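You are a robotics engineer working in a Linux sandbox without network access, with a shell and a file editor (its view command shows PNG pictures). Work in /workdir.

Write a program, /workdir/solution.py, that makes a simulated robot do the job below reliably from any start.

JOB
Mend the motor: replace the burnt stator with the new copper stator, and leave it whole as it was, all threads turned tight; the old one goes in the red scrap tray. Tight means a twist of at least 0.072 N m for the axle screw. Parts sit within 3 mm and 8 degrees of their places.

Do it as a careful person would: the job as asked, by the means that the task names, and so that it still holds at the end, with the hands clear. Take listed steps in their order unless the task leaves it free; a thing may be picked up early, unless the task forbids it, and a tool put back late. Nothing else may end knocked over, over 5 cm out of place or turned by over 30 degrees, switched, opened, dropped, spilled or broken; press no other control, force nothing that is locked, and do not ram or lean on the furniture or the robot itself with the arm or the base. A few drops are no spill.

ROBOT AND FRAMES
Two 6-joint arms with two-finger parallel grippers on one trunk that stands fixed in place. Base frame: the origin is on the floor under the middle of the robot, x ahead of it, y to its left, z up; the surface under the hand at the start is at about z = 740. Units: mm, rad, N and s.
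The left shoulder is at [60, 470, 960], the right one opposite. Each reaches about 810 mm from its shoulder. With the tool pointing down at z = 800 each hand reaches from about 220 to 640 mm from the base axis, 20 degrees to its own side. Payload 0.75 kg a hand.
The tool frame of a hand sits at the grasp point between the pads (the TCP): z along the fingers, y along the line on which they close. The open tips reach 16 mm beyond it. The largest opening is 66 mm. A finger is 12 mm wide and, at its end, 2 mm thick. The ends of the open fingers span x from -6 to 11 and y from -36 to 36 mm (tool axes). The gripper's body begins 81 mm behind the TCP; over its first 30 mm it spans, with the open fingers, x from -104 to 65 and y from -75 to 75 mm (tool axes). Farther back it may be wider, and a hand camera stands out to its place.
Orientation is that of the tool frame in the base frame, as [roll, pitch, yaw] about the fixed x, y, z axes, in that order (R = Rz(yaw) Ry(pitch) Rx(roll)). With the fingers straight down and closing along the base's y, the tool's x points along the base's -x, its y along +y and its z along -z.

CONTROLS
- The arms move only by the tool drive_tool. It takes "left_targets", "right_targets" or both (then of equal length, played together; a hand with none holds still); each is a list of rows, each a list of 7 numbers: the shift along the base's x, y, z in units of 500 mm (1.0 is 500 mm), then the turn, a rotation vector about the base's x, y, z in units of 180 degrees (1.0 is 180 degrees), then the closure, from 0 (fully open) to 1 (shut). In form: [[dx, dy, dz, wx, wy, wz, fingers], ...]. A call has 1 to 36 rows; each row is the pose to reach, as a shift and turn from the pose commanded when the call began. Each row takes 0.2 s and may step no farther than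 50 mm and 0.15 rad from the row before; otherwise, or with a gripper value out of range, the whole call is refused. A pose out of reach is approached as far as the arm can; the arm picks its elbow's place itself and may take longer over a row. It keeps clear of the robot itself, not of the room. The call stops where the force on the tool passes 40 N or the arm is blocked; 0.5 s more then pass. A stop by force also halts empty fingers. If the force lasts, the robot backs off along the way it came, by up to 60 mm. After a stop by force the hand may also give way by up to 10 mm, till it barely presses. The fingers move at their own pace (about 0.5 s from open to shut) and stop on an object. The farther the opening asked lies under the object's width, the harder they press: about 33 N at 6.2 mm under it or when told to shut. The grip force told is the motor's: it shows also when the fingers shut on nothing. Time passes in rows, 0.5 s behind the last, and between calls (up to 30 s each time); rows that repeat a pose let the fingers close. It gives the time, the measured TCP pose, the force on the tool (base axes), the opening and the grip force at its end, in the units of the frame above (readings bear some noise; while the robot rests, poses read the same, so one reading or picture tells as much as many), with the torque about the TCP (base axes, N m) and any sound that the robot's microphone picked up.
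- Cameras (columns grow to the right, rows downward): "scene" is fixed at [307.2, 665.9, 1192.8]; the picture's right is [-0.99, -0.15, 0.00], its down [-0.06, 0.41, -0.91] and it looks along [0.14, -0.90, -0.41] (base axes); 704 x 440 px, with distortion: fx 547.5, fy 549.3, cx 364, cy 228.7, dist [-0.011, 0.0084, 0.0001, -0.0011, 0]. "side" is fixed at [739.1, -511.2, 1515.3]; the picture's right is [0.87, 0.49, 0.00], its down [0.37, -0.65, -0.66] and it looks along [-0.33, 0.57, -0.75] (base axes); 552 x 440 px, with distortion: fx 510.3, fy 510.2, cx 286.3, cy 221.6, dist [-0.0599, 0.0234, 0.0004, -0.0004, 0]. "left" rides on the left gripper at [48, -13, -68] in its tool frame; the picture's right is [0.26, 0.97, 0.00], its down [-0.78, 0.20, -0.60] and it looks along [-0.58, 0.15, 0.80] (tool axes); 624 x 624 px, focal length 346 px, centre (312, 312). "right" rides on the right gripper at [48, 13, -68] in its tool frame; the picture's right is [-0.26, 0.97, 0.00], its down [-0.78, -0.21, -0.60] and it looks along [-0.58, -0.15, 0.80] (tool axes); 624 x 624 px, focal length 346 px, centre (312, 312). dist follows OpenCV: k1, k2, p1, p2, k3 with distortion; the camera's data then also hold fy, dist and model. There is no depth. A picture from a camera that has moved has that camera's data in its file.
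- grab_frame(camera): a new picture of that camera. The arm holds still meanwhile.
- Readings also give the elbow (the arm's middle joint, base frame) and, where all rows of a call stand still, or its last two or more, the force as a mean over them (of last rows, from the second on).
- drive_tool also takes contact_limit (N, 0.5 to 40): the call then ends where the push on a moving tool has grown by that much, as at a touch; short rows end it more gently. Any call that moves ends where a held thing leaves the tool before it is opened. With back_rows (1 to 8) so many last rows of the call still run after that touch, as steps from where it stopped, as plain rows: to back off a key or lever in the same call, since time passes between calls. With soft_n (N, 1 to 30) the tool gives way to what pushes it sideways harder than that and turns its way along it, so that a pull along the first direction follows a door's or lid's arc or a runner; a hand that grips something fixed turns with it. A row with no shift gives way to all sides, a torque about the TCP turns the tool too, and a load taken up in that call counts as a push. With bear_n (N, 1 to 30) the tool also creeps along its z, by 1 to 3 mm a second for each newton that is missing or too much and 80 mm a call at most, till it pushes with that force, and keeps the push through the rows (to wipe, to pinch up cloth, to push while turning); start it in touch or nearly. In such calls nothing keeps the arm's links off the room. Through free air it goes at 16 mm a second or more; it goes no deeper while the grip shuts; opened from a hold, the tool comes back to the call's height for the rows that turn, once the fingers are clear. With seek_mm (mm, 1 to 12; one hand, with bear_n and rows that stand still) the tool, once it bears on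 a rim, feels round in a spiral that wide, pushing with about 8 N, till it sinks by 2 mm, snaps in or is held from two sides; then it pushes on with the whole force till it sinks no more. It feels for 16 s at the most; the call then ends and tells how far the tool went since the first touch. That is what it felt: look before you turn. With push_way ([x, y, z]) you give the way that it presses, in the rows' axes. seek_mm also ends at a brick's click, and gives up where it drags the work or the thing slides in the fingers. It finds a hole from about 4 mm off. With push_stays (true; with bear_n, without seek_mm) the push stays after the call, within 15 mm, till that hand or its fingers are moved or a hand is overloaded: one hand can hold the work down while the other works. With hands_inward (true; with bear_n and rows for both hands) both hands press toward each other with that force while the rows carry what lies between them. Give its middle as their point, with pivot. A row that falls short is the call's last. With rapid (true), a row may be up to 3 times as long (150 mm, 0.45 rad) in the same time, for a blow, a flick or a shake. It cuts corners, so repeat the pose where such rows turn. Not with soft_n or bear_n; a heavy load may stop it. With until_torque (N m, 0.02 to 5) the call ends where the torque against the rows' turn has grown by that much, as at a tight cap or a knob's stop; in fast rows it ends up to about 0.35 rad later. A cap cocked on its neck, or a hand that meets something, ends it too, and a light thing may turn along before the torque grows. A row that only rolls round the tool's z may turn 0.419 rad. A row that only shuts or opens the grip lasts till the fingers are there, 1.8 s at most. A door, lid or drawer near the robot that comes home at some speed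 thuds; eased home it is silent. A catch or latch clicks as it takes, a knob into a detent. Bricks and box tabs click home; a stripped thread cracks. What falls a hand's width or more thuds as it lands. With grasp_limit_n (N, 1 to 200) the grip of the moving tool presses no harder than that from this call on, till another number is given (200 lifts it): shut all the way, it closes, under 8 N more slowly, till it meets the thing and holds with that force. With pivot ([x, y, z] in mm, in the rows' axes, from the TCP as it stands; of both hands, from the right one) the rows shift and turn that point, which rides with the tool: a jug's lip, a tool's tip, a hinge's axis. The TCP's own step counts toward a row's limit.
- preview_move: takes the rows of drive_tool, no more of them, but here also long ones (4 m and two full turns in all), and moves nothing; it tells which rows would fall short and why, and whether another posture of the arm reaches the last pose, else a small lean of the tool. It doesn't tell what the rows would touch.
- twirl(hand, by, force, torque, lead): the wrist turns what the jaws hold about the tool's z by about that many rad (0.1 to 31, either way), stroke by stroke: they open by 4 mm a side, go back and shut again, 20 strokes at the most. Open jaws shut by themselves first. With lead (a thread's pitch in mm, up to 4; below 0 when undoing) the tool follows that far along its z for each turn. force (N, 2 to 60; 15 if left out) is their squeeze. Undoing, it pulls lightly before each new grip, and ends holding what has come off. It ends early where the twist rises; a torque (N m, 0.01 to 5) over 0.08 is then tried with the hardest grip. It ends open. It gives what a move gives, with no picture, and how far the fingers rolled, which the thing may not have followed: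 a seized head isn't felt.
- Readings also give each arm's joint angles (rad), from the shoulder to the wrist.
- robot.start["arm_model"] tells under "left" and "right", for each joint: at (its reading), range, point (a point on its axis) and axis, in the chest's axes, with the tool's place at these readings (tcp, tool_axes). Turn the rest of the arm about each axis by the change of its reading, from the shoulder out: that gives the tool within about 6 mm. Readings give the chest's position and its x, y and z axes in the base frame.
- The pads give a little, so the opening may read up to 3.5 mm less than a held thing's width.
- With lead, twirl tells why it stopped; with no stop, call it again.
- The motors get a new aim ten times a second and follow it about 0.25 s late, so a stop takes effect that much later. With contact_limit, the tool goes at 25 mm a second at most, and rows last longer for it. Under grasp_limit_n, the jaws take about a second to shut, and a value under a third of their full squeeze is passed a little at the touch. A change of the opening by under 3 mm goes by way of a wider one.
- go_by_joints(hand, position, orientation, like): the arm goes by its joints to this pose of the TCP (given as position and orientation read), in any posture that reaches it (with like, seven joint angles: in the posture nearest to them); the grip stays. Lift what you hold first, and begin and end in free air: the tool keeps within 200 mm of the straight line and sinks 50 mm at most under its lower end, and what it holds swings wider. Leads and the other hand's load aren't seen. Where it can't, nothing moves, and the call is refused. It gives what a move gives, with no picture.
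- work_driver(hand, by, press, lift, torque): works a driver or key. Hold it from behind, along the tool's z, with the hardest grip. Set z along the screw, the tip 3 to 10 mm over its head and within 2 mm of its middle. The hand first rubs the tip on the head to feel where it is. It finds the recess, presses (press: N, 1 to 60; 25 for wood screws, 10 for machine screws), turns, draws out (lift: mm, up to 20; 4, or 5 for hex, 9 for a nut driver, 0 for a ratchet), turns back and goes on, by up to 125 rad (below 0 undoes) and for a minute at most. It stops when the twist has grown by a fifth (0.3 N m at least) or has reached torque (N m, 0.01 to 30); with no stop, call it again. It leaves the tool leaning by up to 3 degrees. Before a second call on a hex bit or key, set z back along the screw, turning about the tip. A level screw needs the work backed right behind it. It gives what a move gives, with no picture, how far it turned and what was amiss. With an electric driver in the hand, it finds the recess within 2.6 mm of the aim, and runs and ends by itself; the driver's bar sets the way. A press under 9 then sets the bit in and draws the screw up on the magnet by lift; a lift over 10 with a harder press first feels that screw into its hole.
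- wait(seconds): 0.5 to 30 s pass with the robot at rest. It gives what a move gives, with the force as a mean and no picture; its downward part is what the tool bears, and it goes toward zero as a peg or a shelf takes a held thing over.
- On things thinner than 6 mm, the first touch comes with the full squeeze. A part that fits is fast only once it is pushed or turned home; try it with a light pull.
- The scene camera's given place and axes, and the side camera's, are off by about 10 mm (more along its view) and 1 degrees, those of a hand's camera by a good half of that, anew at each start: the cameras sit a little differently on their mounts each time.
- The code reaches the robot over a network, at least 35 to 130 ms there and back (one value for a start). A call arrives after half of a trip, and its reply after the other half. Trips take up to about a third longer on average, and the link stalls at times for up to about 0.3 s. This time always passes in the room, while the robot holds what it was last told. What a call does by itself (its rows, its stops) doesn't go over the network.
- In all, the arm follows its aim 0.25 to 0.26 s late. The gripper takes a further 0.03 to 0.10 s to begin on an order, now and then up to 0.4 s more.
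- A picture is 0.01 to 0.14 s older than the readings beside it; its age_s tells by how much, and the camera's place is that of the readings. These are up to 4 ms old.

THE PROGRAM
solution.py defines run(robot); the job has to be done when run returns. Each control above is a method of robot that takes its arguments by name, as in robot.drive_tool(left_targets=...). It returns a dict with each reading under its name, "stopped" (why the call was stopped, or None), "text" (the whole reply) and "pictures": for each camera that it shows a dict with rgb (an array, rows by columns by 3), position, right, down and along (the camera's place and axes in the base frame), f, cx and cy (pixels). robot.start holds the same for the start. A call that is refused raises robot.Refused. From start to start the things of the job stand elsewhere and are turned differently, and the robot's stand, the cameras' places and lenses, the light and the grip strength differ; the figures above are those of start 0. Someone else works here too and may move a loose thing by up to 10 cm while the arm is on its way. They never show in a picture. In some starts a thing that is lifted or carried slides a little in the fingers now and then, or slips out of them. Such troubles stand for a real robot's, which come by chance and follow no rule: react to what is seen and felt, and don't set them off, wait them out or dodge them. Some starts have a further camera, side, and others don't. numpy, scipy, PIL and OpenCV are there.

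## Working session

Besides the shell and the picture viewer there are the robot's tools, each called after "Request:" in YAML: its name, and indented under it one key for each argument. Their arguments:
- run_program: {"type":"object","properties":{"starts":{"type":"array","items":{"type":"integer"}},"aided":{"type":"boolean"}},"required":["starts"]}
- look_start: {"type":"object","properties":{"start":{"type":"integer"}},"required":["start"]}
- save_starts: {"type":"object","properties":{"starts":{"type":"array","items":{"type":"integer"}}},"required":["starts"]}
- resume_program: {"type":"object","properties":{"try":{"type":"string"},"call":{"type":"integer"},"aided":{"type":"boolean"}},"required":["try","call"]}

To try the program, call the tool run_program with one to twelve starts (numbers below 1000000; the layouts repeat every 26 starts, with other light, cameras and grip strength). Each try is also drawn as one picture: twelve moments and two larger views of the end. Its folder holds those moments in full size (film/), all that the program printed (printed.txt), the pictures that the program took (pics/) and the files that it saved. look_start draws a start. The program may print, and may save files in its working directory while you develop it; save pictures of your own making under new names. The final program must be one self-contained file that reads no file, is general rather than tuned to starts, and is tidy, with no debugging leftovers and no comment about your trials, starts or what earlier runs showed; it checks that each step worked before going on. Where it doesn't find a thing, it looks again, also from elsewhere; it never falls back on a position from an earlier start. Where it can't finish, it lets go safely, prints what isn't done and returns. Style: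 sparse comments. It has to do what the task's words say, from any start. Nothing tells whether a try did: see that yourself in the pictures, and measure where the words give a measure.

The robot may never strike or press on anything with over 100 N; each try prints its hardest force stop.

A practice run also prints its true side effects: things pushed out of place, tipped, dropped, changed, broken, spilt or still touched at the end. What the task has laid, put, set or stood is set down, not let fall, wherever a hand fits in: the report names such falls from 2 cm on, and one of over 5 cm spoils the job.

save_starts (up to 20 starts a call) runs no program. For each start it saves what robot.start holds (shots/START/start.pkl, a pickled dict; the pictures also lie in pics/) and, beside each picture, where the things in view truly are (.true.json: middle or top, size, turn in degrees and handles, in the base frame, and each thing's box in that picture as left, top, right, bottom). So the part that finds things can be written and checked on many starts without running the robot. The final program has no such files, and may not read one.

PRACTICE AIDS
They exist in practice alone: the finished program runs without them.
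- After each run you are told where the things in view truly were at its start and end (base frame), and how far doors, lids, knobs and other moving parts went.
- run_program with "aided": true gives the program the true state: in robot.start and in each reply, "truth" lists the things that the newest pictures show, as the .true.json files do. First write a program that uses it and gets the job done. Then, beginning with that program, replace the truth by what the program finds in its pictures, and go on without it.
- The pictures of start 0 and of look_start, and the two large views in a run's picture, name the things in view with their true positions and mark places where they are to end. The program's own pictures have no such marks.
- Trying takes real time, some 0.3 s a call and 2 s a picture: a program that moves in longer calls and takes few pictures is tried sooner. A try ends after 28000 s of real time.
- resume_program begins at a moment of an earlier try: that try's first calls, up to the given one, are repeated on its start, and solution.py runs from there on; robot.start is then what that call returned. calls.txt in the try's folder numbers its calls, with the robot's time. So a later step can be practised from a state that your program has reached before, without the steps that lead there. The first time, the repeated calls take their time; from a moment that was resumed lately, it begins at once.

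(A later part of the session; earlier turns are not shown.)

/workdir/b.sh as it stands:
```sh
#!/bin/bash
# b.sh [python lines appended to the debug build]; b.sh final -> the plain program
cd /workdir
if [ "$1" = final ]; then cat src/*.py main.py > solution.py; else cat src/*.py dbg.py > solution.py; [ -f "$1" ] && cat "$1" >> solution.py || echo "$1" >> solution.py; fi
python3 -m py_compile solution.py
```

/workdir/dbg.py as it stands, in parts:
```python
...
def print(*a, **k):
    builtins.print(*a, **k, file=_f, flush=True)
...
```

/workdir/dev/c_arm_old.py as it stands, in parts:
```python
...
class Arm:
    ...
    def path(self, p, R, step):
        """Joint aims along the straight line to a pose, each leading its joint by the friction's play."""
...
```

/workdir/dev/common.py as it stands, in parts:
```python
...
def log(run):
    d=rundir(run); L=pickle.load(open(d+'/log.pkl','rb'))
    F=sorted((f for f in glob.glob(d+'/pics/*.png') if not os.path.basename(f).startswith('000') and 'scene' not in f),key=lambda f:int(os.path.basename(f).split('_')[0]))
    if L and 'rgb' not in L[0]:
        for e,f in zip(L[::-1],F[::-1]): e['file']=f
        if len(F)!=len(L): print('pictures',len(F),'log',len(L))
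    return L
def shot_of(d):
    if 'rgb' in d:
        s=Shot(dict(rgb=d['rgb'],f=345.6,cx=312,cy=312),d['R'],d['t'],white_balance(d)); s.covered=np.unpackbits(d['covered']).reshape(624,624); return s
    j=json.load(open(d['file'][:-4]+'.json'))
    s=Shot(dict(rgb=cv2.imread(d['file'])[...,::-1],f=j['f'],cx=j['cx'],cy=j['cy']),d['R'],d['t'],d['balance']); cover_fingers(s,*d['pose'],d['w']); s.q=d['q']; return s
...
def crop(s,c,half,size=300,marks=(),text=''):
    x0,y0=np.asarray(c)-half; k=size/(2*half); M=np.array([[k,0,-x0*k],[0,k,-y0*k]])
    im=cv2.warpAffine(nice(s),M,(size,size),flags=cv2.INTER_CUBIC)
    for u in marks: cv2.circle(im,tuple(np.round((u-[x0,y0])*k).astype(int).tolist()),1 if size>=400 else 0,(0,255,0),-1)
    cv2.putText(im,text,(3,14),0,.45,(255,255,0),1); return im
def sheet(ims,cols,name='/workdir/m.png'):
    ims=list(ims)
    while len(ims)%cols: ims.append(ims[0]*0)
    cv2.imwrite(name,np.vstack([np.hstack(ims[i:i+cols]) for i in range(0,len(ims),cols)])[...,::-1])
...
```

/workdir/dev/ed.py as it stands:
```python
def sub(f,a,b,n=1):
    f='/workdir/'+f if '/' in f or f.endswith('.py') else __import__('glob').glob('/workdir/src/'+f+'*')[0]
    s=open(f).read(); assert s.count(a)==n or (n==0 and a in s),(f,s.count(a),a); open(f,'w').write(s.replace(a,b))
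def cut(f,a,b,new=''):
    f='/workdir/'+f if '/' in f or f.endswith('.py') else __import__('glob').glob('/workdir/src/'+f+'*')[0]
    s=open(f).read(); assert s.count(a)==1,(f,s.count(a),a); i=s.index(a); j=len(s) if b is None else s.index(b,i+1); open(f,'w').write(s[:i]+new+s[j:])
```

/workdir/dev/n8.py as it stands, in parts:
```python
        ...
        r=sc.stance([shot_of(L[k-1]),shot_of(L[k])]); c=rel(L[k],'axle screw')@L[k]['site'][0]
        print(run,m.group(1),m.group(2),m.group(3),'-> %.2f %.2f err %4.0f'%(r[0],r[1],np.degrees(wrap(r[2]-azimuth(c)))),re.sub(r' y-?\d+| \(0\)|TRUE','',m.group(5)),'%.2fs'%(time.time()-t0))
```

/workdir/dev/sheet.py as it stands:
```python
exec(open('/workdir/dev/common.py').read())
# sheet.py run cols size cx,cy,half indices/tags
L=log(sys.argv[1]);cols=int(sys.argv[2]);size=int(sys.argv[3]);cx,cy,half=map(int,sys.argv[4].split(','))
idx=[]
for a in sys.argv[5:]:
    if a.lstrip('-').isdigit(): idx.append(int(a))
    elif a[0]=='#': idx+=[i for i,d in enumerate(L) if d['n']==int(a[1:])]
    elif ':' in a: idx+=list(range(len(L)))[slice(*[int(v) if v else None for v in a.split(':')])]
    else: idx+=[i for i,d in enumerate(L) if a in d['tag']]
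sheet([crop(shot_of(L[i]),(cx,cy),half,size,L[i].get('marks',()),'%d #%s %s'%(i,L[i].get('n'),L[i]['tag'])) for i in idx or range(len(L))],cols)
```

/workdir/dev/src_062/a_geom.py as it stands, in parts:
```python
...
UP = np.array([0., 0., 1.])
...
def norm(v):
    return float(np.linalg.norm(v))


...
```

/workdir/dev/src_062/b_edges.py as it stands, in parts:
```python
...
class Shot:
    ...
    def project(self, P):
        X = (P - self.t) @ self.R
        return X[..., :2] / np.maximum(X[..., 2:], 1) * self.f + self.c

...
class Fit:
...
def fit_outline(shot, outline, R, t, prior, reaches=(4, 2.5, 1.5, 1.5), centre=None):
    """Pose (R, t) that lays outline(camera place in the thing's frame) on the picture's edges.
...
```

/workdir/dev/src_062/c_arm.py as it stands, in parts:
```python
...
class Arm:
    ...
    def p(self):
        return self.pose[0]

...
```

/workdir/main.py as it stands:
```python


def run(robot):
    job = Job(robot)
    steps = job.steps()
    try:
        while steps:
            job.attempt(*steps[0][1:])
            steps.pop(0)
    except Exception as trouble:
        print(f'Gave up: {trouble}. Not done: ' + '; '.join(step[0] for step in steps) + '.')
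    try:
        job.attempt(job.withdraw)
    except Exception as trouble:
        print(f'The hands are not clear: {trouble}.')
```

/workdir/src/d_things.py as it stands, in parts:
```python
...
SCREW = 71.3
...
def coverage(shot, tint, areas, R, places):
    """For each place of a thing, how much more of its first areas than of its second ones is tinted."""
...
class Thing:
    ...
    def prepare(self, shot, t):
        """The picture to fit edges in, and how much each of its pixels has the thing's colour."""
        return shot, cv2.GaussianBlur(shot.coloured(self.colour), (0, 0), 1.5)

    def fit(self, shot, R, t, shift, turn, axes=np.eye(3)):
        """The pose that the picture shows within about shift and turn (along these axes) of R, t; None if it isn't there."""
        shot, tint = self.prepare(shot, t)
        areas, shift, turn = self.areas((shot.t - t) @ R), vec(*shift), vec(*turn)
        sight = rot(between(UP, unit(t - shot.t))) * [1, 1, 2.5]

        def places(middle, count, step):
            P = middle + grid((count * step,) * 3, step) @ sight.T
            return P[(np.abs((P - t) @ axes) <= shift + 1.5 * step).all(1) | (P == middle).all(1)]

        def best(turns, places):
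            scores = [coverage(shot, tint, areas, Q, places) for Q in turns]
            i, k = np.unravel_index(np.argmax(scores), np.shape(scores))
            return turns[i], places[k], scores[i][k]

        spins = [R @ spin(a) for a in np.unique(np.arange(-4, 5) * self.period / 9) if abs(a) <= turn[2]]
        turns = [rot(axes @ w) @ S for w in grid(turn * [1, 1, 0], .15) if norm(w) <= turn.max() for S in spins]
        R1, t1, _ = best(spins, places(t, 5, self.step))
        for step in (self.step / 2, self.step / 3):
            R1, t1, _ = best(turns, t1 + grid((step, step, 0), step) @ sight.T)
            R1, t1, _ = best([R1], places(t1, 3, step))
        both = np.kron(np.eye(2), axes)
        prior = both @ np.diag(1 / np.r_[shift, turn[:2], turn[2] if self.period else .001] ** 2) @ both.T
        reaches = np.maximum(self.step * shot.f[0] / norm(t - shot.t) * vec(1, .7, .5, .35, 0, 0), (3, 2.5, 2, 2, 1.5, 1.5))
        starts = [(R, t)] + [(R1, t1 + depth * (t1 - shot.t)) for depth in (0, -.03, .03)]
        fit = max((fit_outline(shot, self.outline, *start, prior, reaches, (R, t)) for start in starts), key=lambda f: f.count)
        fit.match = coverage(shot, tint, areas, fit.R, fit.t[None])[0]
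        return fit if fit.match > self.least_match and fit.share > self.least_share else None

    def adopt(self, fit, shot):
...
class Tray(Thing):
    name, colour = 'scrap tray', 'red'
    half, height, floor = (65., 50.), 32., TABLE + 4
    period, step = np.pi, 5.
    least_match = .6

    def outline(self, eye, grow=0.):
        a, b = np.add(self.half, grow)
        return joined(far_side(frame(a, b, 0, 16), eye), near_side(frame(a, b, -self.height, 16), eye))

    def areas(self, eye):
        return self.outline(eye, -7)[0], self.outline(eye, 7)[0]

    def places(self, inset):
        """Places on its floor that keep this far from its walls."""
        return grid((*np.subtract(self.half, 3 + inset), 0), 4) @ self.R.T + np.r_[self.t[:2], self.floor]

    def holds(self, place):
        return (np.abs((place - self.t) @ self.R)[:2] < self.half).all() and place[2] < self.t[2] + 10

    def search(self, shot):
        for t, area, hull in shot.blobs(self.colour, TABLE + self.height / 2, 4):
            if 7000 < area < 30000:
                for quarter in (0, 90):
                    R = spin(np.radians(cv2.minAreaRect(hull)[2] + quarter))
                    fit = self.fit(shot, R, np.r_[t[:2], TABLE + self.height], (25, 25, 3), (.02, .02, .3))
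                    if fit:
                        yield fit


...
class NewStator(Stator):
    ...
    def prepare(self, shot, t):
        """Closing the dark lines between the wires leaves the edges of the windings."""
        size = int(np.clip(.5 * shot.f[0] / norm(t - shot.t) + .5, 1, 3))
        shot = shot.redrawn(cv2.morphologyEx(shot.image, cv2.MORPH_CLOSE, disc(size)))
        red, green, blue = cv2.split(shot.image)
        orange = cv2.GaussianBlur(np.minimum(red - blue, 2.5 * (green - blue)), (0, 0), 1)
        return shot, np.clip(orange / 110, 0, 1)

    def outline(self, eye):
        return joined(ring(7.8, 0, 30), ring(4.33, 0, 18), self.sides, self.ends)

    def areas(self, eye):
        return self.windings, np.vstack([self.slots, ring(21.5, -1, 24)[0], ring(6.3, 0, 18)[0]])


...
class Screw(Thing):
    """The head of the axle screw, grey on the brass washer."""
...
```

```bash
cd /workdir && for d in runs/04* runs/05* runs/06[1256]*; do f=$d/out.txt; [ -f $f ] || f=$d/printed.txt; grep -H -A3 "slipped out" $f | grep -v "travel" | cut -c1-190; done | head -120; python3 dev/sheet.py 066_start225 3 420 290,230,150 '#350' '#360' '#409' '#451' '#492' '#390'
```

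```text
runs/040_start9/out.txt:the copper stator slipped out of the fingers; trying again
runs/040_start9/out.txt-  HUNT copper stator [-137.14    9.84   98.87]
runs/040_start9/out.txt-      #244 fit copper stator NONE [ 0.  0. 42.] TRUE [-139.   14.   -1.] y-122 t0 (0)
runs/041_start17/out.txt:the bearing slipped out of the fingers; trying again
runs/041_start17/out.txt-  #227 340s drive_tool {} stopped in row 1 (right hand): the held thing left the tool; the commanded pose is now the measured one []
runs/041_start17/out.txt-  HUNT bearing [ -90.09 -101.03   22.86]
runs/042_start18/out.txt:the rotor bell slipped out of the fingers; trying again
runs/042_start18/out.txt-  HUNT rotor bell [ -2.74   0.61 111.37]
runs/042_start18/out.txt-      #115 fit rotor bell m0.89 s0.95 n103 [-0.21  0.17 58.51] d [-0.21  0.17  0.51] [-0.4  0.8] y1.8 TRUE [ 0.  0. 42.] y-88 t0 (0)
--
runs/042_start18/out.txt:the burnt stator slipped out of the fingers; trying again
runs/042_start18/out.txt-  HUNT burnt stator [-0.72 -0.23 56.31]
runs/042_start18/out.txt-      #183 fit burnt stator NONE [ 9.67  4.04 12.  ] TRUE [ 0.  0. 34.] y-89 t0 (0)
runs/042_start19/out.txt:the rotor bell slipped out of the fingers; trying again
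runs/042_start19/out.txt-  HUNT rotor bell [ -1.23   0.11 105.56]
runs/042_start19/out.txt-      #117 fit rotor bell m0.78 s0.55 n59 [ 0.88  0.7  62.28] d [0.88 0.7  4.28] [ 0.3 -0.4] y0.4 TRUE [ 0. -1. 49.] y-87 t8 (0)
runs/042_start20/out.txt:the rotor bell slipped out of the fingers; trying again
runs/042_start20/out.txt-  HUNT rotor bell [-2.46 -0.56 84.85]
runs/042_start20/out.txt-      #111 fit rotor bell m0.82 s0.97 n101 [-1.44 -0.34 58.14] d [-1.44 -0.34  0.14] [-0.   0.6] y-0.6 TRUE [ 0.  0. 42.] y-90 t0 (0)
--
runs/042_start20/out.txt:the burnt stator slipped out of the fingers; trying again
runs/042_start20/out.txt-  HUNT burnt stator [-1.    0.23 72.47]
runs/042_start20/out.txt-      #176 fit burnt stator NONE [ 9.72  4.37 12.  ] TRUE [ 0.  0. 34.] y-89 t0 (0)
runs/042_start21/out.txt:the bearing slipped out of the fingers; trying again
runs/042_start21/out.txt-  HUNT bearing [-38.89 -94.93  93.41]
runs/042_start21/out.txt-      #152 fit bearing NONE [ 0.  0. 53.] TRUE [-25. -95.  -5.] y-90 t0 (0)
--
runs/042_start21/out.txt:the copper stator slipped out of the fingers; trying again
runs/042_start21/out.txt-  HUNT copper stator [-2.31  3.13 95.92]
runs/042_start21/out.txt-      #213 fit copper stator NONE [ 0.  0. 42.] TRUE [ 95. -70.  -1.] y4 t0 (0)
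runs/042_start22/out.txt:the burnt stator slipped out of the fingers; trying again
runs/042_start22/out.txt-  HUNT burnt stator [-1.7  -3.84 98.75]
runs/042_start22/out.txt-      #178 fit burnt stator NONE [ 5.97  3.26 12.  ] TRUE [-33. -91.   4.] y86 t162 (0)
--
runs/042_start22/out.txt:the burnt stator slipped out of the fingers; trying again
runs/042_start22/out.txt-  HUNT burnt stator [-31.68 -91.4   28.9 ]
runs/042_start22/out.txt-      #206 fit burnt stator m0.72 s0.70 n35 [11.41  6.92 16.14] d [-3.1   0.05  4.14] [ 0.1 -0.1] y7.9 TRUE [ -12. -101.   -2.] y93 t180 (0)
runs/042_start27/out.txt:the bearing slipped out of the fingers; trying again
runs/042_start27/out.txt-  HUNT bearing [ 19.39 -53.14  89.86]
runs/042_start27/out.txt-      #131 fit bearing NONE [ 0.  0. 53.] TRUE [  1. -35.   5.] y92 t180 (0)
runs/042_start29/out.txt:the rotor bell slipped out of the fingers; trying again
runs/042_start29/out.txt-  HUNT rotor bell [ -2.33  -2.77 113.41]
runs/042_start29/out.txt-      #115 fit rotor bell m0.61 s0.61 n65 [ 0.63  0.04 61.69] d [0.63 0.04 3.69] [ 0.7 -0.3] y4.4 TRUE [-1. -1. 49.] y-89 t10 (0)
runs/042_start32/out.txt:the bearing slipped out of the fingers; trying again
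runs/042_start32/out.txt-  HUNT bearing [-54.27  38.27  86.73]
runs/042_start32/out.txt-      #151 fit bearing NONE [ 0.  0. 53.] TRUE [-58. -10.  -5.] y-54 t180 (0)
--
runs/042_start32/out.txt:the burnt stator slipped out of the fingers; trying again
runs/042_start32/out.txt-  HUNT burnt stator [-2.24 -1.17 93.65]
runs/042_start32/out.txt-      #179 fit burnt stator NONE [ 9.76  6.1  12.  ] TRUE [ 0.  0. 34.] y-90 t0 (0)
runs/043_start19/out.txt:the rotor bell slipped out of the fingers; trying again
runs/043_start19/out.txt-  #107 194s drive_tool {} stopped in row 1 (right hand): the held thing left the tool; the commanded pose is now the measured one []
runs/043_start19/out.txt-  HUNT rotor bell [ -1.44  -0.17 104.29]
runs/044_start18/out.txt:the rotor bell slipped out of the fingers; trying again
runs/044_start18/out.txt-  HUNT rotor bell [  2.14 -58.8  109.94]
runs/044_start18/out.txt-      #113 fit rotor bell NONE [ 0.  0. 58.] TRUE [ -3. -13.  50.] y-83 t31 (0)
--
runs/044_start18/out.txt:the bearing slipped out of the fingers; trying again
runs/044_start18/out.txt-  HUNT bearing [-90.14 -88.09  91.07]
runs/044_start18/out.txt-      #158 fit bearing NONE [ 0.  0. 53.] TRUE [-64. -59.  -5.] y-91 t0 (0)
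--
runs/044_start18/out.txt:the bearing slipped out of the fingers; trying again
runs/044_start18/out.txt-  HUNT bearing [-5.36  4.08 85.64]
runs/044_start18/out.txt-      #239 fit bearing NONE [ 0.  0. 53.] TRUE [69. 62.  1.] y16 t90 (0)
runs/044_start20/out.txt:the rotor bell slipped out of the fingers; trying again
runs/044_start20/out.txt-  HUNT rotor bell [-115.22   -3.04   61.85]
runs/044_start20/out.txt-      #120 fit rotor bell NONE [ 0.  0. 58.] TRUE [-113.   -2.    6.] y-90 t0 (0)
--
runs/044_start20/out.txt:the bearing slipped out of the fingers; trying again
runs/044_start20/out.txt-  HUNT bearing [-0.6   0.96 90.95]
runs/044_start20/out.txt-      #237 fit bearing NONE [ 0.  0. 53.] TRUE [-25. 122.  -5.] y-66 t0 (0)
--
runs/044_start20/out.txt:the rotor bell slipped out of the fingers; trying again
runs/044_start20/out.txt-  HUNT rotor bell [ 5.79 -3.81 84.48]
runs/044_start20/out.txt-      #313 fit rotor bell m0.84 s0.85 n88 [-5.17  8.39 63.12] d [-5.17  8.39  5.12] [-15.7  -9.8] y3.8 TRUE [-2.  5. 49.] y-89 t19 (0)
--
runs/044_start20/out.txt:the rotor bell slipped out of the fingers; trying again
runs/044_start20/out.txt-  HUNT rotor bell [-3.9   4.19 91.58]
runs/044_start20/out.txt-      #344 fit rotor bell m0.91 s0.92 n92 [-10.12  -2.25  64.39] d [-10.12  -2.25   6.39] [  5.3 -17.6] y-6.1 TRUE [-4. -1. 49.] y-94 t18 (0)
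runs/044_start26/out.txt:the rotor bell slipped out of the fingers; trying again
runs/044_start26/out.txt-  HUNT rotor bell [-118.25   -3.45  111.48]
runs/044_start26/out.txt-      #121 fit rotor bell NONE [ 0.  0. 58.] TRUE [-89.  -5.   6.] y-90 t0 (0)
--
runs/044_start26/out.txt:the bearing slipped out of the fingers; trying again
runs/044_start26/out.txt-  HUNT bearing [-0.77  0.64 82.05]
runs/044_start26/out.txt-      #146 fit bearing m0.58 s0.85 n107 [-0.43 -0.28 53.26] d [-0.43 -0.28  0.26] [0.3 0.8] y0.0 TRUE [ 0.  0. 48.] y-89 t0 (0)
--
runs/044_start26/out.txt:the bearing slipped out of the fingers; trying again
runs/044_start26/out.txt-  HUNT bearing [-93.17  92.79  86.89]
runs/044_start26/out.txt-      #173 fit bearing NONE [ 0.  0. 53.] TRUE [-73.  75.  -5.] y-90 t0 (0)
runs/044_start28/out.txt:the copper stator slipped out of the fingers; trying again
runs/044_start28/out.txt-  HUNT copper stator [-130.12  -87.25   94.28]
runs/044_start28/out.txt-      #245 fit copper stator NONE [ 0.  0. 42.] TRUE [-107.  -69.   -1.] y63 t0 (0)
--
runs/044_start28/out.txt:the copper stator slipped out of the fingers; trying again
runs/044_start28/out.txt-  HUNT copper stator [-71.17 -48.03  99.15]
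runs/044_start28/out.txt-      #274 fit copper stator NONE [ 0.  0. 42.] TRUE [-108.  -72.   -1.] y63 t0 (0)
--
runs/044_start28/out.txt:the rotor bell slipped out of the fingers; trying again
runs/044_start28/out.txt-  HUNT rotor bell [ 7.15 -5.76 88.43]
runs/044_start28/out.txt-      #417 fit rotor bell m0.86 s0.98 n94 [-7.17 -7.27 64.03] d [-7.17 -7.27  6.03] [ 12.  -13.6] y-3.4 TRUE [-3. -3. 49.] y-90 t18 (0)
--
runs/044_start28/out.txt:the rotor bell slipped out of the fingers; trying again
runs/044_start28/out.txt-  HUNT rotor bell [ -2.68  -2.91 106.72]
runs/044_start28/out.txt-      #446 fit rotor bell m0.91 s0.92 n94 [-8.   -7.28 63.3 ] d [-8.   -7.28  5.3 ] [ 13.6 -14.3] y-2.0 TRUE [-3. -4. 49.] y-88 t19 (0)
runs/044_start30/out.txt:the rotor bell slipped out of the fingers; trying again
runs/044_start30/out.txt-  HUNT rotor bell [ -0.06  -0.24 102.05]
runs/044_start30/out.txt-      #122 fit rotor bell m0.89 s0.93 n95 [-4.04 -6.23 64.17] d [-4.04 -6.23  6.17] [13.6 -8.9] y0.1 TRUE [-2. -3. 49.] y-88 t17 (0)
--
runs/044_start30/out.txt:the burnt stator slipped out of the fingers; trying again
runs/044_start30/out.txt-  HUNT burnt stator [-118.82  255.3    91.73]
runs/044_start30/out.txt-      #203 fit burnt stator m0.86 s0.78 n56 [-67.93 166.83   3.44] d [ 1.68 10.31 -8.56] [-0.1  0.3] y0.1 TRUE [-69. 167.  -2.] y170 t180 (0)
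--
runs/044_start30/out.txt:the burnt stator slipped out of the fingers; trying again
runs/044_start30/out.txt-  HUNT burnt stator [-91.12 207.    66.73]
runs/044_start30/out.txt-      #225 fit burnt stator m0.97 s0.79 n57 [-79.71 194.15   4.12] d [ 2.88  1.58 -7.88] [-0.1  0.2] y34.8 TRUE [-80. 193.  -2.] y-168 t180 (0)
runs/044_start31/out.txt:the rotor bell slipped out of the fingers; trying again
runs/044_start31/out.txt-  HUNT rotor bell [ -0.53  -1.86 100.95]
runs/044_start31/out.txt-      #120 fit rotor bell m0.95 s0.90 n93 [-6.63 -6.35 63.74] d [-6.63 -6.35  5.74] [ 12.3 -12.8] y-1.3 TRUE [-3. -3. 49.] y-88 t18 (0)
--
```

View /workdir/m.png

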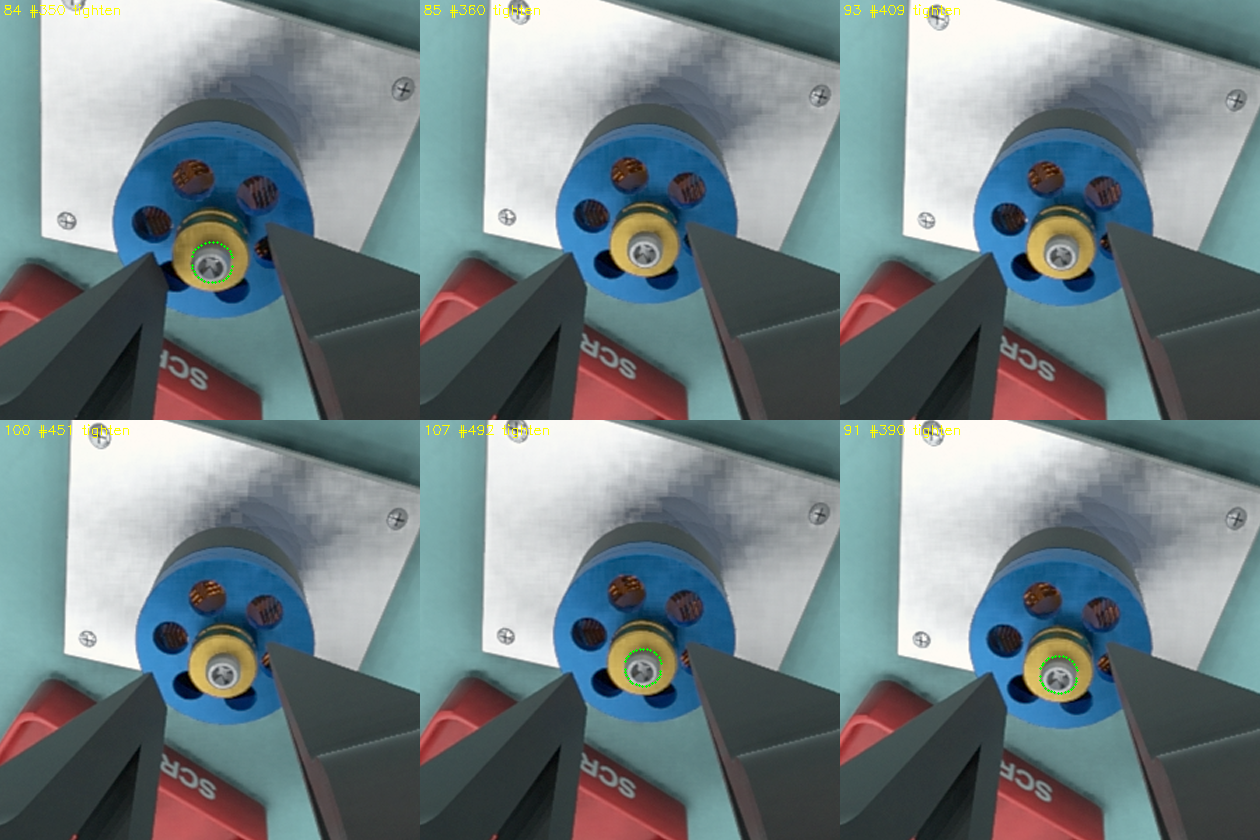

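```bash
cd /workdir && cat > /tmp/t.py <<'E'
exec(open('/workdir/dev/common.py').read())
L=log('066_start225')
ims=[]
Screw.least_match=-1; Screw.least_share=-1
for i in (84,85,93,100,107,91):
    d=L[i]; s=shot_of(d); sc=Screw()
    f=sc.fit(s,np.eye(3),(SCREW+4)*UP,(.3,.3,6),(.01,.01,0))
    print(i,f.t,f.match,f.share,f.count)
    sh,tint=sc.prepare(s,None)
    for z in np.arange(-2,8,1.):
        t=(SCREW+z)*UP; print('   ',z,coverage(sh,tint,sc.areas(s.t-t),np.eye(3),t[None]), end='')
    print()
    c=s.project(SCREW*UP); P=sc.outline(s.t-f.t)[0]+f.t; P0=sc.outline(s.t-SCREW*UP)[0]+SCREW*UP
    ims.append(crop(s,c,40,420,s.project(P0)))
sheet(ims,3)
E
python3 /tmp/t.py; sed -n 336,346p runs/066_start225/out.txt | cut -c1-150
```

```text
84 [-0.32 -0.08 71.04] 0.9481382279191166 0.90625 29
    -2.0 [0.44]    -1.0 [0.71]    0.0 [0.92]    1.0 [0.93]    2.0 [0.68]    3.0 [0.33]    4.0 [0.27]    5.0 [0.27]    6.0 [0.29]    7.0 [0.24]
85 [-0.08  0.01 76.51] 0.23320132493972778 0.5625 18
    -2.0 [0.47]    -1.0 [0.7]    0.0 [0.9]    1.0 [0.91]    2.0 [0.75]    3.0 [0.42]    4.0 [0.25]    5.0 [0.23]    6.0 [0.22]    7.0 [0.23]
93 [-0.08  0.01 76.95] 0.25062695145606995 0.625 20
    -2.0 [0.46]    -1.0 [0.71]    0.0 [0.93]    1.0 [0.97]    2.0 [0.82]    3.0 [0.47]    4.0 [0.29]    5.0 [0.25]    6.0 [0.24]    7.0 [0.28]
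100 [-0.05 -0.05 76.79] 0.23816311359405518 0.65625 21
    -2.0 [0.47]    -1.0 [0.7]    0.0 [0.9]    1.0 [0.94]    2.0 [0.79]    3.0 [0.45]    4.0 [0.27]    5.0 [0.25]    6.0 [0.25]    7.0 [0.24]
107 [-0.22  0.09 71.1 ] 0.9445219878107309 0.6875 22
    -2.0 [0.45]    -1.0 [0.69]    0.0 [0.9]    1.0 [0.95]    2.0 [0.81]    3.0 [0.48]    4.0 [0.27]    5.0 [0.24]    6.0 [0.24]    7.0 [0.27]
91 [-0.18  0.22 71.08] 0.9303262950852513 0.6875 22
    -2.0 [0.45]    -1.0 [0.69]    0.0 [0.91]    1.0 [0.95]    2.0 [0.78]    3.0 [0.43]    4.0 [0.26]    5.0 [0.26]    6.0 [0.25]    7.0 [0.26]
    #350 screw -0.26 TRUE [ 0.  0. 61.] y45 t0 (0) TRUE [ 0.  0. 62.] y-86 t0 (0)
    likeness 0.513
    pinch True 1 w 7.2 [-2.31 -0.67 85.05] [3.2, 3.1, 0.1] grip 32.0 TRUE [ 1.  0. 42.] y-90 t0 (0)
  #352 499s drive_tool {} stopped in row 7 (right hand): the held thing left the tool; the commanded pose is now the measured one []
    twist False -0.76 of -0.54 [-1.3   2.42 87.37] w 0.0 F [6.5, 4.3, 0.5] T [-0.09, 0.15, -0.01]
    #357 travel right 4 [ 0.  0. 99.] yaw 87 lean 0 miss [-1.  0.  0.]
      shift [ 0.06 -0.02  0.  ]
      #360 fit screw NONE [ 0.   0.  75.3] 
    #360 screw 99.00 TRUE [ 0.  0. 61.] y39 t0 (0) TRUE [ 0.  0. 62.] y-86 t0 (0)
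the washer doesn't hold the screw over the axle; trying again
  HUNT washer [ 0.  0. 67.]
```

View /workdir/m.png

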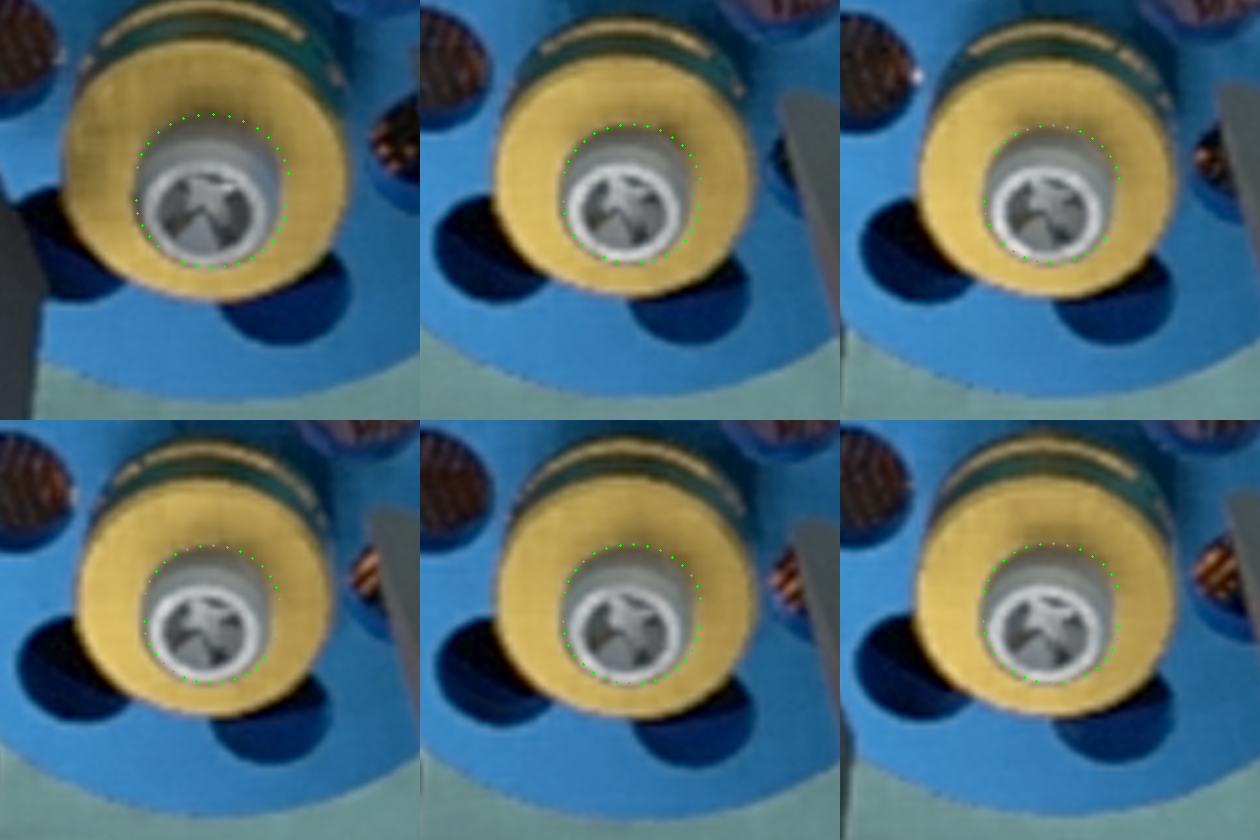

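```bash
cd /workdir && for d in runs/050* runs/052* runs/053* runs/055* runs/056* runs/058* runs/06[1256]*; do f=$d/out.txt; [ -f $f ] || f=$d/printed.txt; grep -H -B1 -A4 "slipped out" $f | grep -v "travel" | cut -c1-190; done | head -70; cat dev/x_slip.py
cat > /tmp/t4.py <<'E'
exec(open('/workdir/dev/common.py').read())
import re
src=open('/workdir/src/d_things.py').read()
old=src[src.index("        fit = max((fit_outline(shot, self.outline"):src.index("        return fit if fit.match")]
new='''        fits = [fit_outline(shot, self.outline, *start, prior, reaches, (R, t)) for start in starts]
        for fit in fits:
            fit.match = coverage(shot, tint, areas, fit.R, fit.t[None])[0]
        return fits
'''
exec(src.replace(old,new))
K={'rotor bell':Bell,'bearing':Bearing,'copper stator':NewStator,'burnt stator':BurntStator,'scrap tray':Tray,'washer':Washer,'screw':Screw}
rng=np.random.default_rng(0)
def job(run):
    out=[]
    for d in log(run):
        if not d.get('fits') or d['load']: continue
        name,R,t=d['fits'][-1]; th=K[name](); s=shot_of(d)
        if name=='screw': fits=th.fit(s,np.eye(3),(SCREW+4)*UP,(.3,.3,6),(.01,.01,0))
        else: fits=th.fit(s,R,t+rng.normal(0,1,3)*[2,2,0 if th.vague else 1],(8,8,.5 if th.vague else 4),(.015,.015,.55))
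        a=max(fits,key=lambda f:f.count); b=max(fits,key=Fit.score)
        out.append((run,d['n'],name,norm(a.t-b.t),a.t-t,b.t-t,a.match,b.match,a.count,b.count))
    return out
from multiprocessing import Pool
runs=[os.path.basename(r) for r in sorted(glob.glob('/workdir/runs/06[156]*'))]
with Pool(4) as p: O=sum(p.map(job,runs),[])
for n in K: print(n,sum(o[2]==n for o in O),sum(o[2]==n and o[3]>.5 for o in O))
for o in O:
    if o[3]>.8: print(o[0],o[1],o[2],o[4],o[5],'%.2f %.2f'%o[6:8],o[8:])
E
nproc; time python3 /tmp/t4.py
```

```text
runs/055_start136/out.txt-    #252 gripped [-111.97   -1.78   19.9 ] w 48.2
runs/055_start136/out.txt:the rotor bell slipped out of the fingers; trying again
runs/055_start136/out.txt-  HUNT rotor bell [-114.     -3.88   41.39]
runs/055_start136/out.txt-      #260 fit rotor bell NONE [-128.85  -15.     58.  ] TRUE [-114.   -4.    6.] y-89 t0 (0)
runs/055_start136/out.txt-      #260 fit rotor bell NONE [-132.51  -17.92   68.  ] TRUE [-114.   -4.    6.] y-89 t0 (0)
runs/058_start167/out.txt-      held [ 2.24 -0.07  3.21] [0.  5.9] w 40.1
runs/058_start167/out.txt:the copper stator slipped out of the fingers; trying again
runs/058_start167/out.txt-  #168 249s drive_tool {} stopped in row 1 (right hand): the held thing left the tool; the commanded pose is now the measured one []
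runs/058_start167/out.txt-  HUNT copper stator [ 69.59 -44.23  88.58]
runs/058_start167/out.txt-      #174 fit copper stator m0.43 s0.56 n88 [ 55.2  -59.35  37.17] d [ 1.8   0.36 -4.83] [-0.2 -0.9] y6.7 TRUE [ 70. -58.  -1.] y127 t0 (0)
--
runs/058_start167/out.txt-  #195 280s drive_tool {} stopped in row 4 (right hand): the held thing left the tool; the commanded pose is now the measured one []
runs/058_start167/out.txt:the copper stator slipped out of the fingers; trying again
runs/058_start167/out.txt-  HUNT copper stator [ 69.   -58.83  24.38]
runs/058_start167/out.txt-      #202 fit copper stator m0.43 s0.63 n99 [ 56.96 -61.69  36.08] d [ 2.42  0.8  -5.92] [-1.1  0.2] y4.9 TRUE [ 72. -58.  -1.] y125 t0 (0)
runs/058_start167/out.txt-      #202 fit copper stator NONE [ 49.75 -63.79  52.  ] TRUE [ 72. -58.  -1.] y125 t0 (0)
--
runs/058_start167/out.txt-      held [ 3.33 -0.04  6.43] [-0.2  0.2] w 21.4
runs/058_start167/out.txt:the bearing slipped out of the fingers; trying again
runs/058_start167/out.txt-  #247 337s drive_tool {} stopped in row 1 (right hand): the held thing left the tool; the commanded pose is now the measured one []
runs/058_start167/out.txt-  HUNT bearing [-102.28   80.68   89.14]
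runs/058_start167/out.txt-      #253 fit bearing NONE [-115.83  145.63    6.  ] TRUE [-101.   81.   -5.] y-113 t0 (0)
runs/061_start173/out.txt-      held [ 3.41 -0.13  1.72] [-0.   0.1] w 39.8
runs/061_start173/out.txt:the copper stator slipped out of the fingers; trying again
runs/061_start173/out.txt-  #194 306s drive_tool {} stopped in row 1 (right hand): the held thing left the tool; the commanded pose is now the measured one []
runs/061_start173/out.txt-  HUNT copper stator [-1.94  1.97 98.3 ]
runs/061_start173/out.txt-      #201 fit copper stator m0.53 s0.78 n121 [ 32.23 -21.13  24.69] d [ 10.55   2.34 -17.31] [0.8 2.3] y-5.8 TRUE [ 37. -20.   9.] y174 t0 (0)
runs/061_start177/out.txt-    #118 gripped [ 1.29  1.64 58.62] w 21.3
runs/061_start177/out.txt:the bearing slipped out of the fingers; trying again
runs/061_start177/out.txt-  #122 219s drive_tool {} stopped in row 1 (right hand): the held thing left the tool; the commanded pose is now the measured one []
runs/061_start177/out.txt-  HUNT bearing [-1.25 -2.14 78.24]
runs/061_start177/out.txt-      #128 fit bearing m0.62 s0.87 n110 [-0.23 -0.58 54.02] d [0.11 0.03 1.02] [ 0.2 -0.5] y0.1 TRUE [ 0.  0. 48.] y-78 t0 (0)
runs/066_start228/out.txt-  #110 179s drive_tool {} stopped in row 5 (right hand): the held thing left the tool; the commanded pose is now the measured one []
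runs/066_start228/out.txt:the rotor bell slipped out of the fingers; trying again
runs/066_start228/out.txt-  HUNT rotor bell [-115.22   -3.18  113.15]
runs/066_start228/out.txt-      #119 fit rotor bell NONE [-109.16  -83.13   27.  ] TRUE [-104.  -85.    6.] y48 t180 (0)
import random
RNG = random.Random(int(time.time() * 1e6) % 1000003 + os.getpid())
SLIP = dict(at=None, left=3, p={'rotor bell': .5, 'bearing': .4, 'copper stator': .5, 'burnt stator': .5}, span=(1, 6))
MAX_TROUBLES, MAX_CALLS = 9, 750
_lift = Hands.lift
def _li(self, arm, mounted):
    SLIP['at'] = SPY.t + RNG.uniform(*SLIP['span']) if SLIP['left'] and RNG.random() < SLIP['p'][arm.load.name] else None
    SLIP['arm'] = arm
    return _lift(self, arm, mounted)
Hands.lift = _li
def _drive(s, **k):
    f = Spy.__getattr__(s, 'drive_tool'); key = next(a for a in k if 'targets' in a); rows = k[key]
    if SLIP['at'] is None or not SLIP['arm'].load or rows[-1][6] < .99 or SLIP['at'] > s.t + .2 * len(rows) + .6 or SLIP['arm'].hand not in key: return f(**k)
    i = int(np.clip((SLIP['at'] - s.t) / .2, 0, len(rows) - 1)); SLIP['at'] = None; SLIP['left'] -= 1; arm = SLIP['arm']
    w = 1 - min(arm.width + 8, 66) / 66
    r = f(**{key: rows[:i] + [r[:6] + [w] for r in rows[i:i + 2]]}); arm.note(r); at = arm.p
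    f(**{key: [[0, 0, 0, 0, 0, 0, w]] * 3})
    Spy.__getattr__(s, 'grab_frame')(camera='scene')
    print('SLIP', arm.load.name, 'from', at.round(0), '->', s.true(arm.load.name), *([s.true('brass cup washer'), s.true('axle screw')] if 'bell' in arm.load.name else []))
    r = dict(f(**{key: [[0, 0, 0, 0, 0, 0, 1.]]})); r['stopped'] = 'fake'
    return r
Spy.drive_tool = _drive
2
rotor bell 210 1
bearing 201 0
copper stator 356 1
burnt stator 48 1
scrap tray 42 6
washer 19 0
screw 436 6
061_start162 28 scrap tray [ 0.02 -0.05 -0.06] [-1.25  2.1   3.19] 0.96 0.96 (50, 50)
061_start192 92 screw [0. 0. 0.] [ 0.12 -0.17  1.15] 0.71 0.81 (19, 18)
065_start210 24 scrap tray [-1.87 -7.33 -1.04] [ 0.61  0.01 -1.53] 0.57 0.89 (14, 14)
065_start210 82 screw [0. 0. 0.] [ 0.23  0.28 -1.88] 0.34 0.58 (23, 23)
065_start217 63 screw [0. 0. 0.] [ 0.15  0.23 -1.57] 0.45 0.76 (19, 18)
065_start218 167 burnt stator [ 0.48 -0.59 -0.01] [-1.13 -1.04 -0.03] 0.99 1.00 (42, 42)
065_start219 27 scrap tray [-0.18 -0.02  0.25] [ 3.62 -0.21 -5.72] 0.94 1.00 (45, 45)
065_start219 29 scrap tray [ 2.34 -4.49 -4.67] [ 1.24 -0.08 -2.33] 0.63 0.64 (28, 27)
065_start221 24 scrap tray [-2.61  4.16 -0.65] [-2.14  1.83  6.49] 0.87 1.00 (39, 39)
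066_start222 24 scrap tray [ 1.87 -3.55 -6.3 ] [-0.52  2.84  9.2 ] 0.80 0.92 (29, 25)
066_start228 88 screw [0. 0. 0.] [-0.09  0.02 -1.37] 0.79 0.84 (17, 16)
066_start228 266 rotor bell [ 1.23 -3.37 -4.05] [ 0.12 -0.14 -0.37] 0.40 0.43 (55, 53)
066_start229 62 screw [0. 0. 0.] [-0.17  0.14 -2.  ] 0.53 0.83 (21, 18)
066_start229 76 screw [0. 0. 0.] [-0.11  0.16 -0.81] 0.50 0.72 (17, 13)
real	1m48.230s
user	3m29.820s
sys	0m3.785s
```

```bash
cd /workdir && python3 - <<'E'
exec(open('/workdir/dev/ed.py').read())
sub('d', """        fit = max((fit_outline(shot, self.outline, *start, prior, reaches, (R, t)) for start in starts), key=lambda f: f.count)
        fit.match = coverage(shot, tint, areas, fit.R, fit.t[None])[0]
        return fit if fit.match > self.least_match and fit.share > self.least_share else None
""", """        fits = [fit_outline(shot, self.outline, *start, prior, reaches, (R, t)) for start in starts]
        for fit in fits:
            fit.match = coverage(shot, tint, areas, fit.R, fit.t[None])[0]
        fit = max(fits, key=Fit.score)
        return fit if fit.match > self.least_match and fit.share > self.least_share else None
""")
E
./b.sh "MAX_CALLS=900"; awk '/STEP 2/,/STEP 3/' runs/066_start227/out.txt | grep -v "shift\|fit screw" | cut -c1-170
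```

```text
STEP 2 undo the screw: call 37, 66 s, real 109 s
    #41 travel right 3 [ 0.  0. 99.] yaw -124 lean 0 miss [-0.  0. -2.]
    #44 screw 1.50 TRUE [ 0.  0. 61.] y-90 t0 (0) TRUE [ 0.  0. 62.] y-90 t0 (0)
      land True 2 at [-0.45 -0.97 85.1 ] miss [-0.7  -0.35 -0.23] [-0.   0.1 -0.1] sag [  0. -20.  -9.  -1.   2.   1.]
    pinch False 3 w 16.9 [-1.25 -1.83 82.36] [2.9, 4.1, 2.4] grip 25.7 TRUE [ 0.  0. 42.] y-90 t0 (0)
    #50 screw 1.12 TRUE [ 0.  0. 61.] y-90 t0 (0) TRUE [ 0.  0. 62.] y-90 t0 (0)
      land True 1 at [-0.46 -1.08 85.1 ] miss [-0.52 -0.73  0.07] [-0.   0.  -0.1] sag [  0. -19. -10.  -0.   2.   0.]
    pinch True 2 w 7.6 [-1.49 -2.01 83.66] [5.9, 5.7, 8.5] grip 25.5 TRUE [ 0.  0. 42.] y-90 t0 (0)
    twist True -2.90 of -2.90 [-1.29 -0.31 85.27] w 7.8 F [0.7, 1.3, 1.3] T [0.1, -0.16, 0.01]
    #56 screw 2.46 TRUE [ 0.  0. 61.] y-130 t0 (0) TRUE [ 0.  0. 62.] y-90 t0 (0)
      land True 6 at [-0.35 -0.92 85.68] miss [-0.14 -0.85 -0.29] [ 0.2 -0.   0.1] sag [  1. -18. -15.  -1.   6.   2.]
    pinch False 7 w 11.1 [-2.42 -0.36 83.56] [-3.9, -2.2, 3.8] grip 26.0 TRUE [ 0.  1. 42.] y-88 t1 (0)
    #66 screw 2.28 TRUE [ 0.  0. 61.] y-130 t0 (0) TRUE [ 0.  0. 62.] y-86 t0 (0)
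      land True 1 at [-0.35 -0.96 85.57] miss [ 0.27 -1.    0.79] [-0.1  0.1  0.3] sag [  1. -18. -15.  -0.   5.   3.]
    pinch True 2 w 8.0 [-0.39 -1.26 86.06] [1.0, 2.7, 5.3] grip 26.0 TRUE [ 0.  1. 42.] y-88 t0 (0)
  #69 118s drive_tool {} stopped in row 6 (right hand): the held thing left the tool; the commanded pose is now the measured one []
    twist False 1.75 of -2.90 [ 0.51 -0.86 89.56] w 0.0 F [2.7, 2.7, 0.9] T [-0.12, 0.06, 0.03]
    #74 travel right 4 [ 0.  0. 99.] yaw -63 lean 0 miss [-0. -0. -4.]
    #77 screw 2.19 TRUE [ 0.  0. 62.] y-93 t0 (0) TRUE [ 0.  0. 62.] y-86 t0 (0)
      land True 6 at [-0.36 -1.   85.51] miss [0.26 0.4  0.05] [-0.2 -0.1  0.1] sag [  1. -20. -13.   1.   4.   2.]
    pinch True 7 w 7.8 [-0.4  -1.   84.76] [-8.4, -6.0, 1.7] grip 26.4 TRUE [ 0.  1. 42.] y-88 t0 (0)
    twist True -2.89 of -2.90 [-0.6  -0.39 85.35] w 7.8 F [3.4, 2.3, 0.2] T [-0.05, 0.03, -0.04]
    #88 screw 2.94 TRUE [ 0.  0. 62.] y-121 t0 (0) TRUE [ 0.  0. 62.] y-86 t0 (0)
      land True 3 at [-0.45 -0.9  85.96] miss [ 0.54 -0.64  0.3 ] [-0.   0.2 -0. ] sag [  1. -20. -14.   0.   4.   3.]
    pinch True 4 w 7.7 [-0.1  -0.95 86.08] [6.4, 5.8, 8.5] grip 26.2 TRUE [ 0.  1. 42.] y-88 t0 (0)
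    twist True -2.89 of -2.90 [-0.5  -0.44 86.77] w 7.6 F [-0.6, -0.7, 1.8] T [0.08, -0.17, -0.01]
    #96 screw 3.39 TRUE [ 0.  0. 63.] y-150 t0 (0) TRUE [ 0.  0. 62.] y-86 t0 (0)
      land False 6 at [-0.44 -0.92 86.23] miss [-0.72  0.51 -2.29] [-0.3  0.3 -0. ] sag [  1. -24.  -7.   0.   1.   1.]
    pinch False 6 w 25.8 [-1.16 -0.42 83.95] [-9.6, -8.8, 0.4] grip 0.0 TRUE [ 0.  1. 42.] y-88 t0 (0)
    #105 screw 3.45 TRUE [ 0.  0. 63.] y-150 t0 (0) TRUE [ 0.  0. 62.] y-86 t0 (0)
      land True 3 at [-0.53 -1.14 86.27] miss [ 0.3  -0.76 -0.38] [ 0.2  0.  -0.2] sag [  1. -22.  -9.   0.   3.   1.]
    pinch True 4 w 8.0 [-0.74 -1.59 85.48] [-6.1, -4.4, 2.7] grip 26.1 TRUE [ 0.  1. 42.] y-88 t0 (0)
    twist True -2.89 of -2.90 [-1.14 -0.78 85.88] w 8.0 F [1.4, 2.0, 1.2] T [0.1, -0.17, 0.02]
    #113 screw 4.13 TRUE [ 0.  0. 64.] y-179 t0 (0) TRUE [ 0.  0. 62.] y-86 t0 (0)
      land True 4 at [-0.55 -1.08 86.6 ] miss [0.26 0.43 0.17] [0.  0.1 0.1] sag [  0. -21. -11.   1.   4.   1.]
    pinch True 5 w 8.0 [-0.2  -0.55 86.36] [2.4, 1.9, 8.1] grip 26.0 TRUE [ 0.  1. 42.] y-88 t0 (0)
    twist True -2.89 of -2.90 [-0.6  -0.25 87.07] w 8.0 F [1.3, 1.6, -1.6] T [0.17, -0.08, -0.01]
    #122 screw 4.81 TRUE [ 0.  0. 64.] y153 t0 (0) TRUE [ 0.  0. 62.] y-86 t0 (0)
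      land True 1 at [-0.49 -1.14 86.6 ] miss [ 0.19  0.14 -0.23] [ 0. -0. -0.] sag [  0. -21. -10.   1.   4.   1.]
    pinch True 2 w 8.3 [-0.5  -0.9  85.67] [-2.6, -1.9, 2.4] grip 25.5 TRUE [ 0.  1. 42.] y-88 t0 (0)
    twist True -2.89 of -2.90 [-0.89 -0.59 86.68] w 8.2 F [0.1, 0.9, -2.4] T [0.24, -0.12, 0.0]
    #128 screw 5.97 TRUE [ 0.  0. 65.] y125 t0 (0) TRUE [ 0.  0. 62.] y-86 t0 (0)
    pinch True 1 w 7.9 [-0.22 -0.6  86.69] [9.8, 7.6, 3.1] grip 26.4 TRUE [ 0.  1. 42.] y-88 t0 (0)
    twist True -2.89 of -2.90 [-0.52 -0.69 88.17] w 7.9 F [-0.9, -1.6, -0.6] T [0.02, 0.09, -0.05]
    #133 screw 6.19 TRUE [ 0.  0. 66.] y96 t0 (0) TRUE [ 0.  0. 62.] y-86 t0 (0)
      land True 3 at [-0.34 -1.16 86.6 ] miss [ 0.79 -0.32  0.36] [-0.1  0.2  0. ] sag [  1. -22. -11.  -0.   4.   2.]
    pinch True 4 w 7.9 [-0.16 -0.49 85.98] [4.2, 5.7, 5.5] grip 26.1 TRUE [ 0.  1. 42.] y-88 t0 (0)
    twist True -2.90 of -2.90 [-0.55 -0.18 85.98] w 7.9 F [3.3, 3.4, -1.2] T [-0.01, -0.14, 0.04]
STEP 3 take off the rotor bell: call 138, 234 s, real 320 s
```

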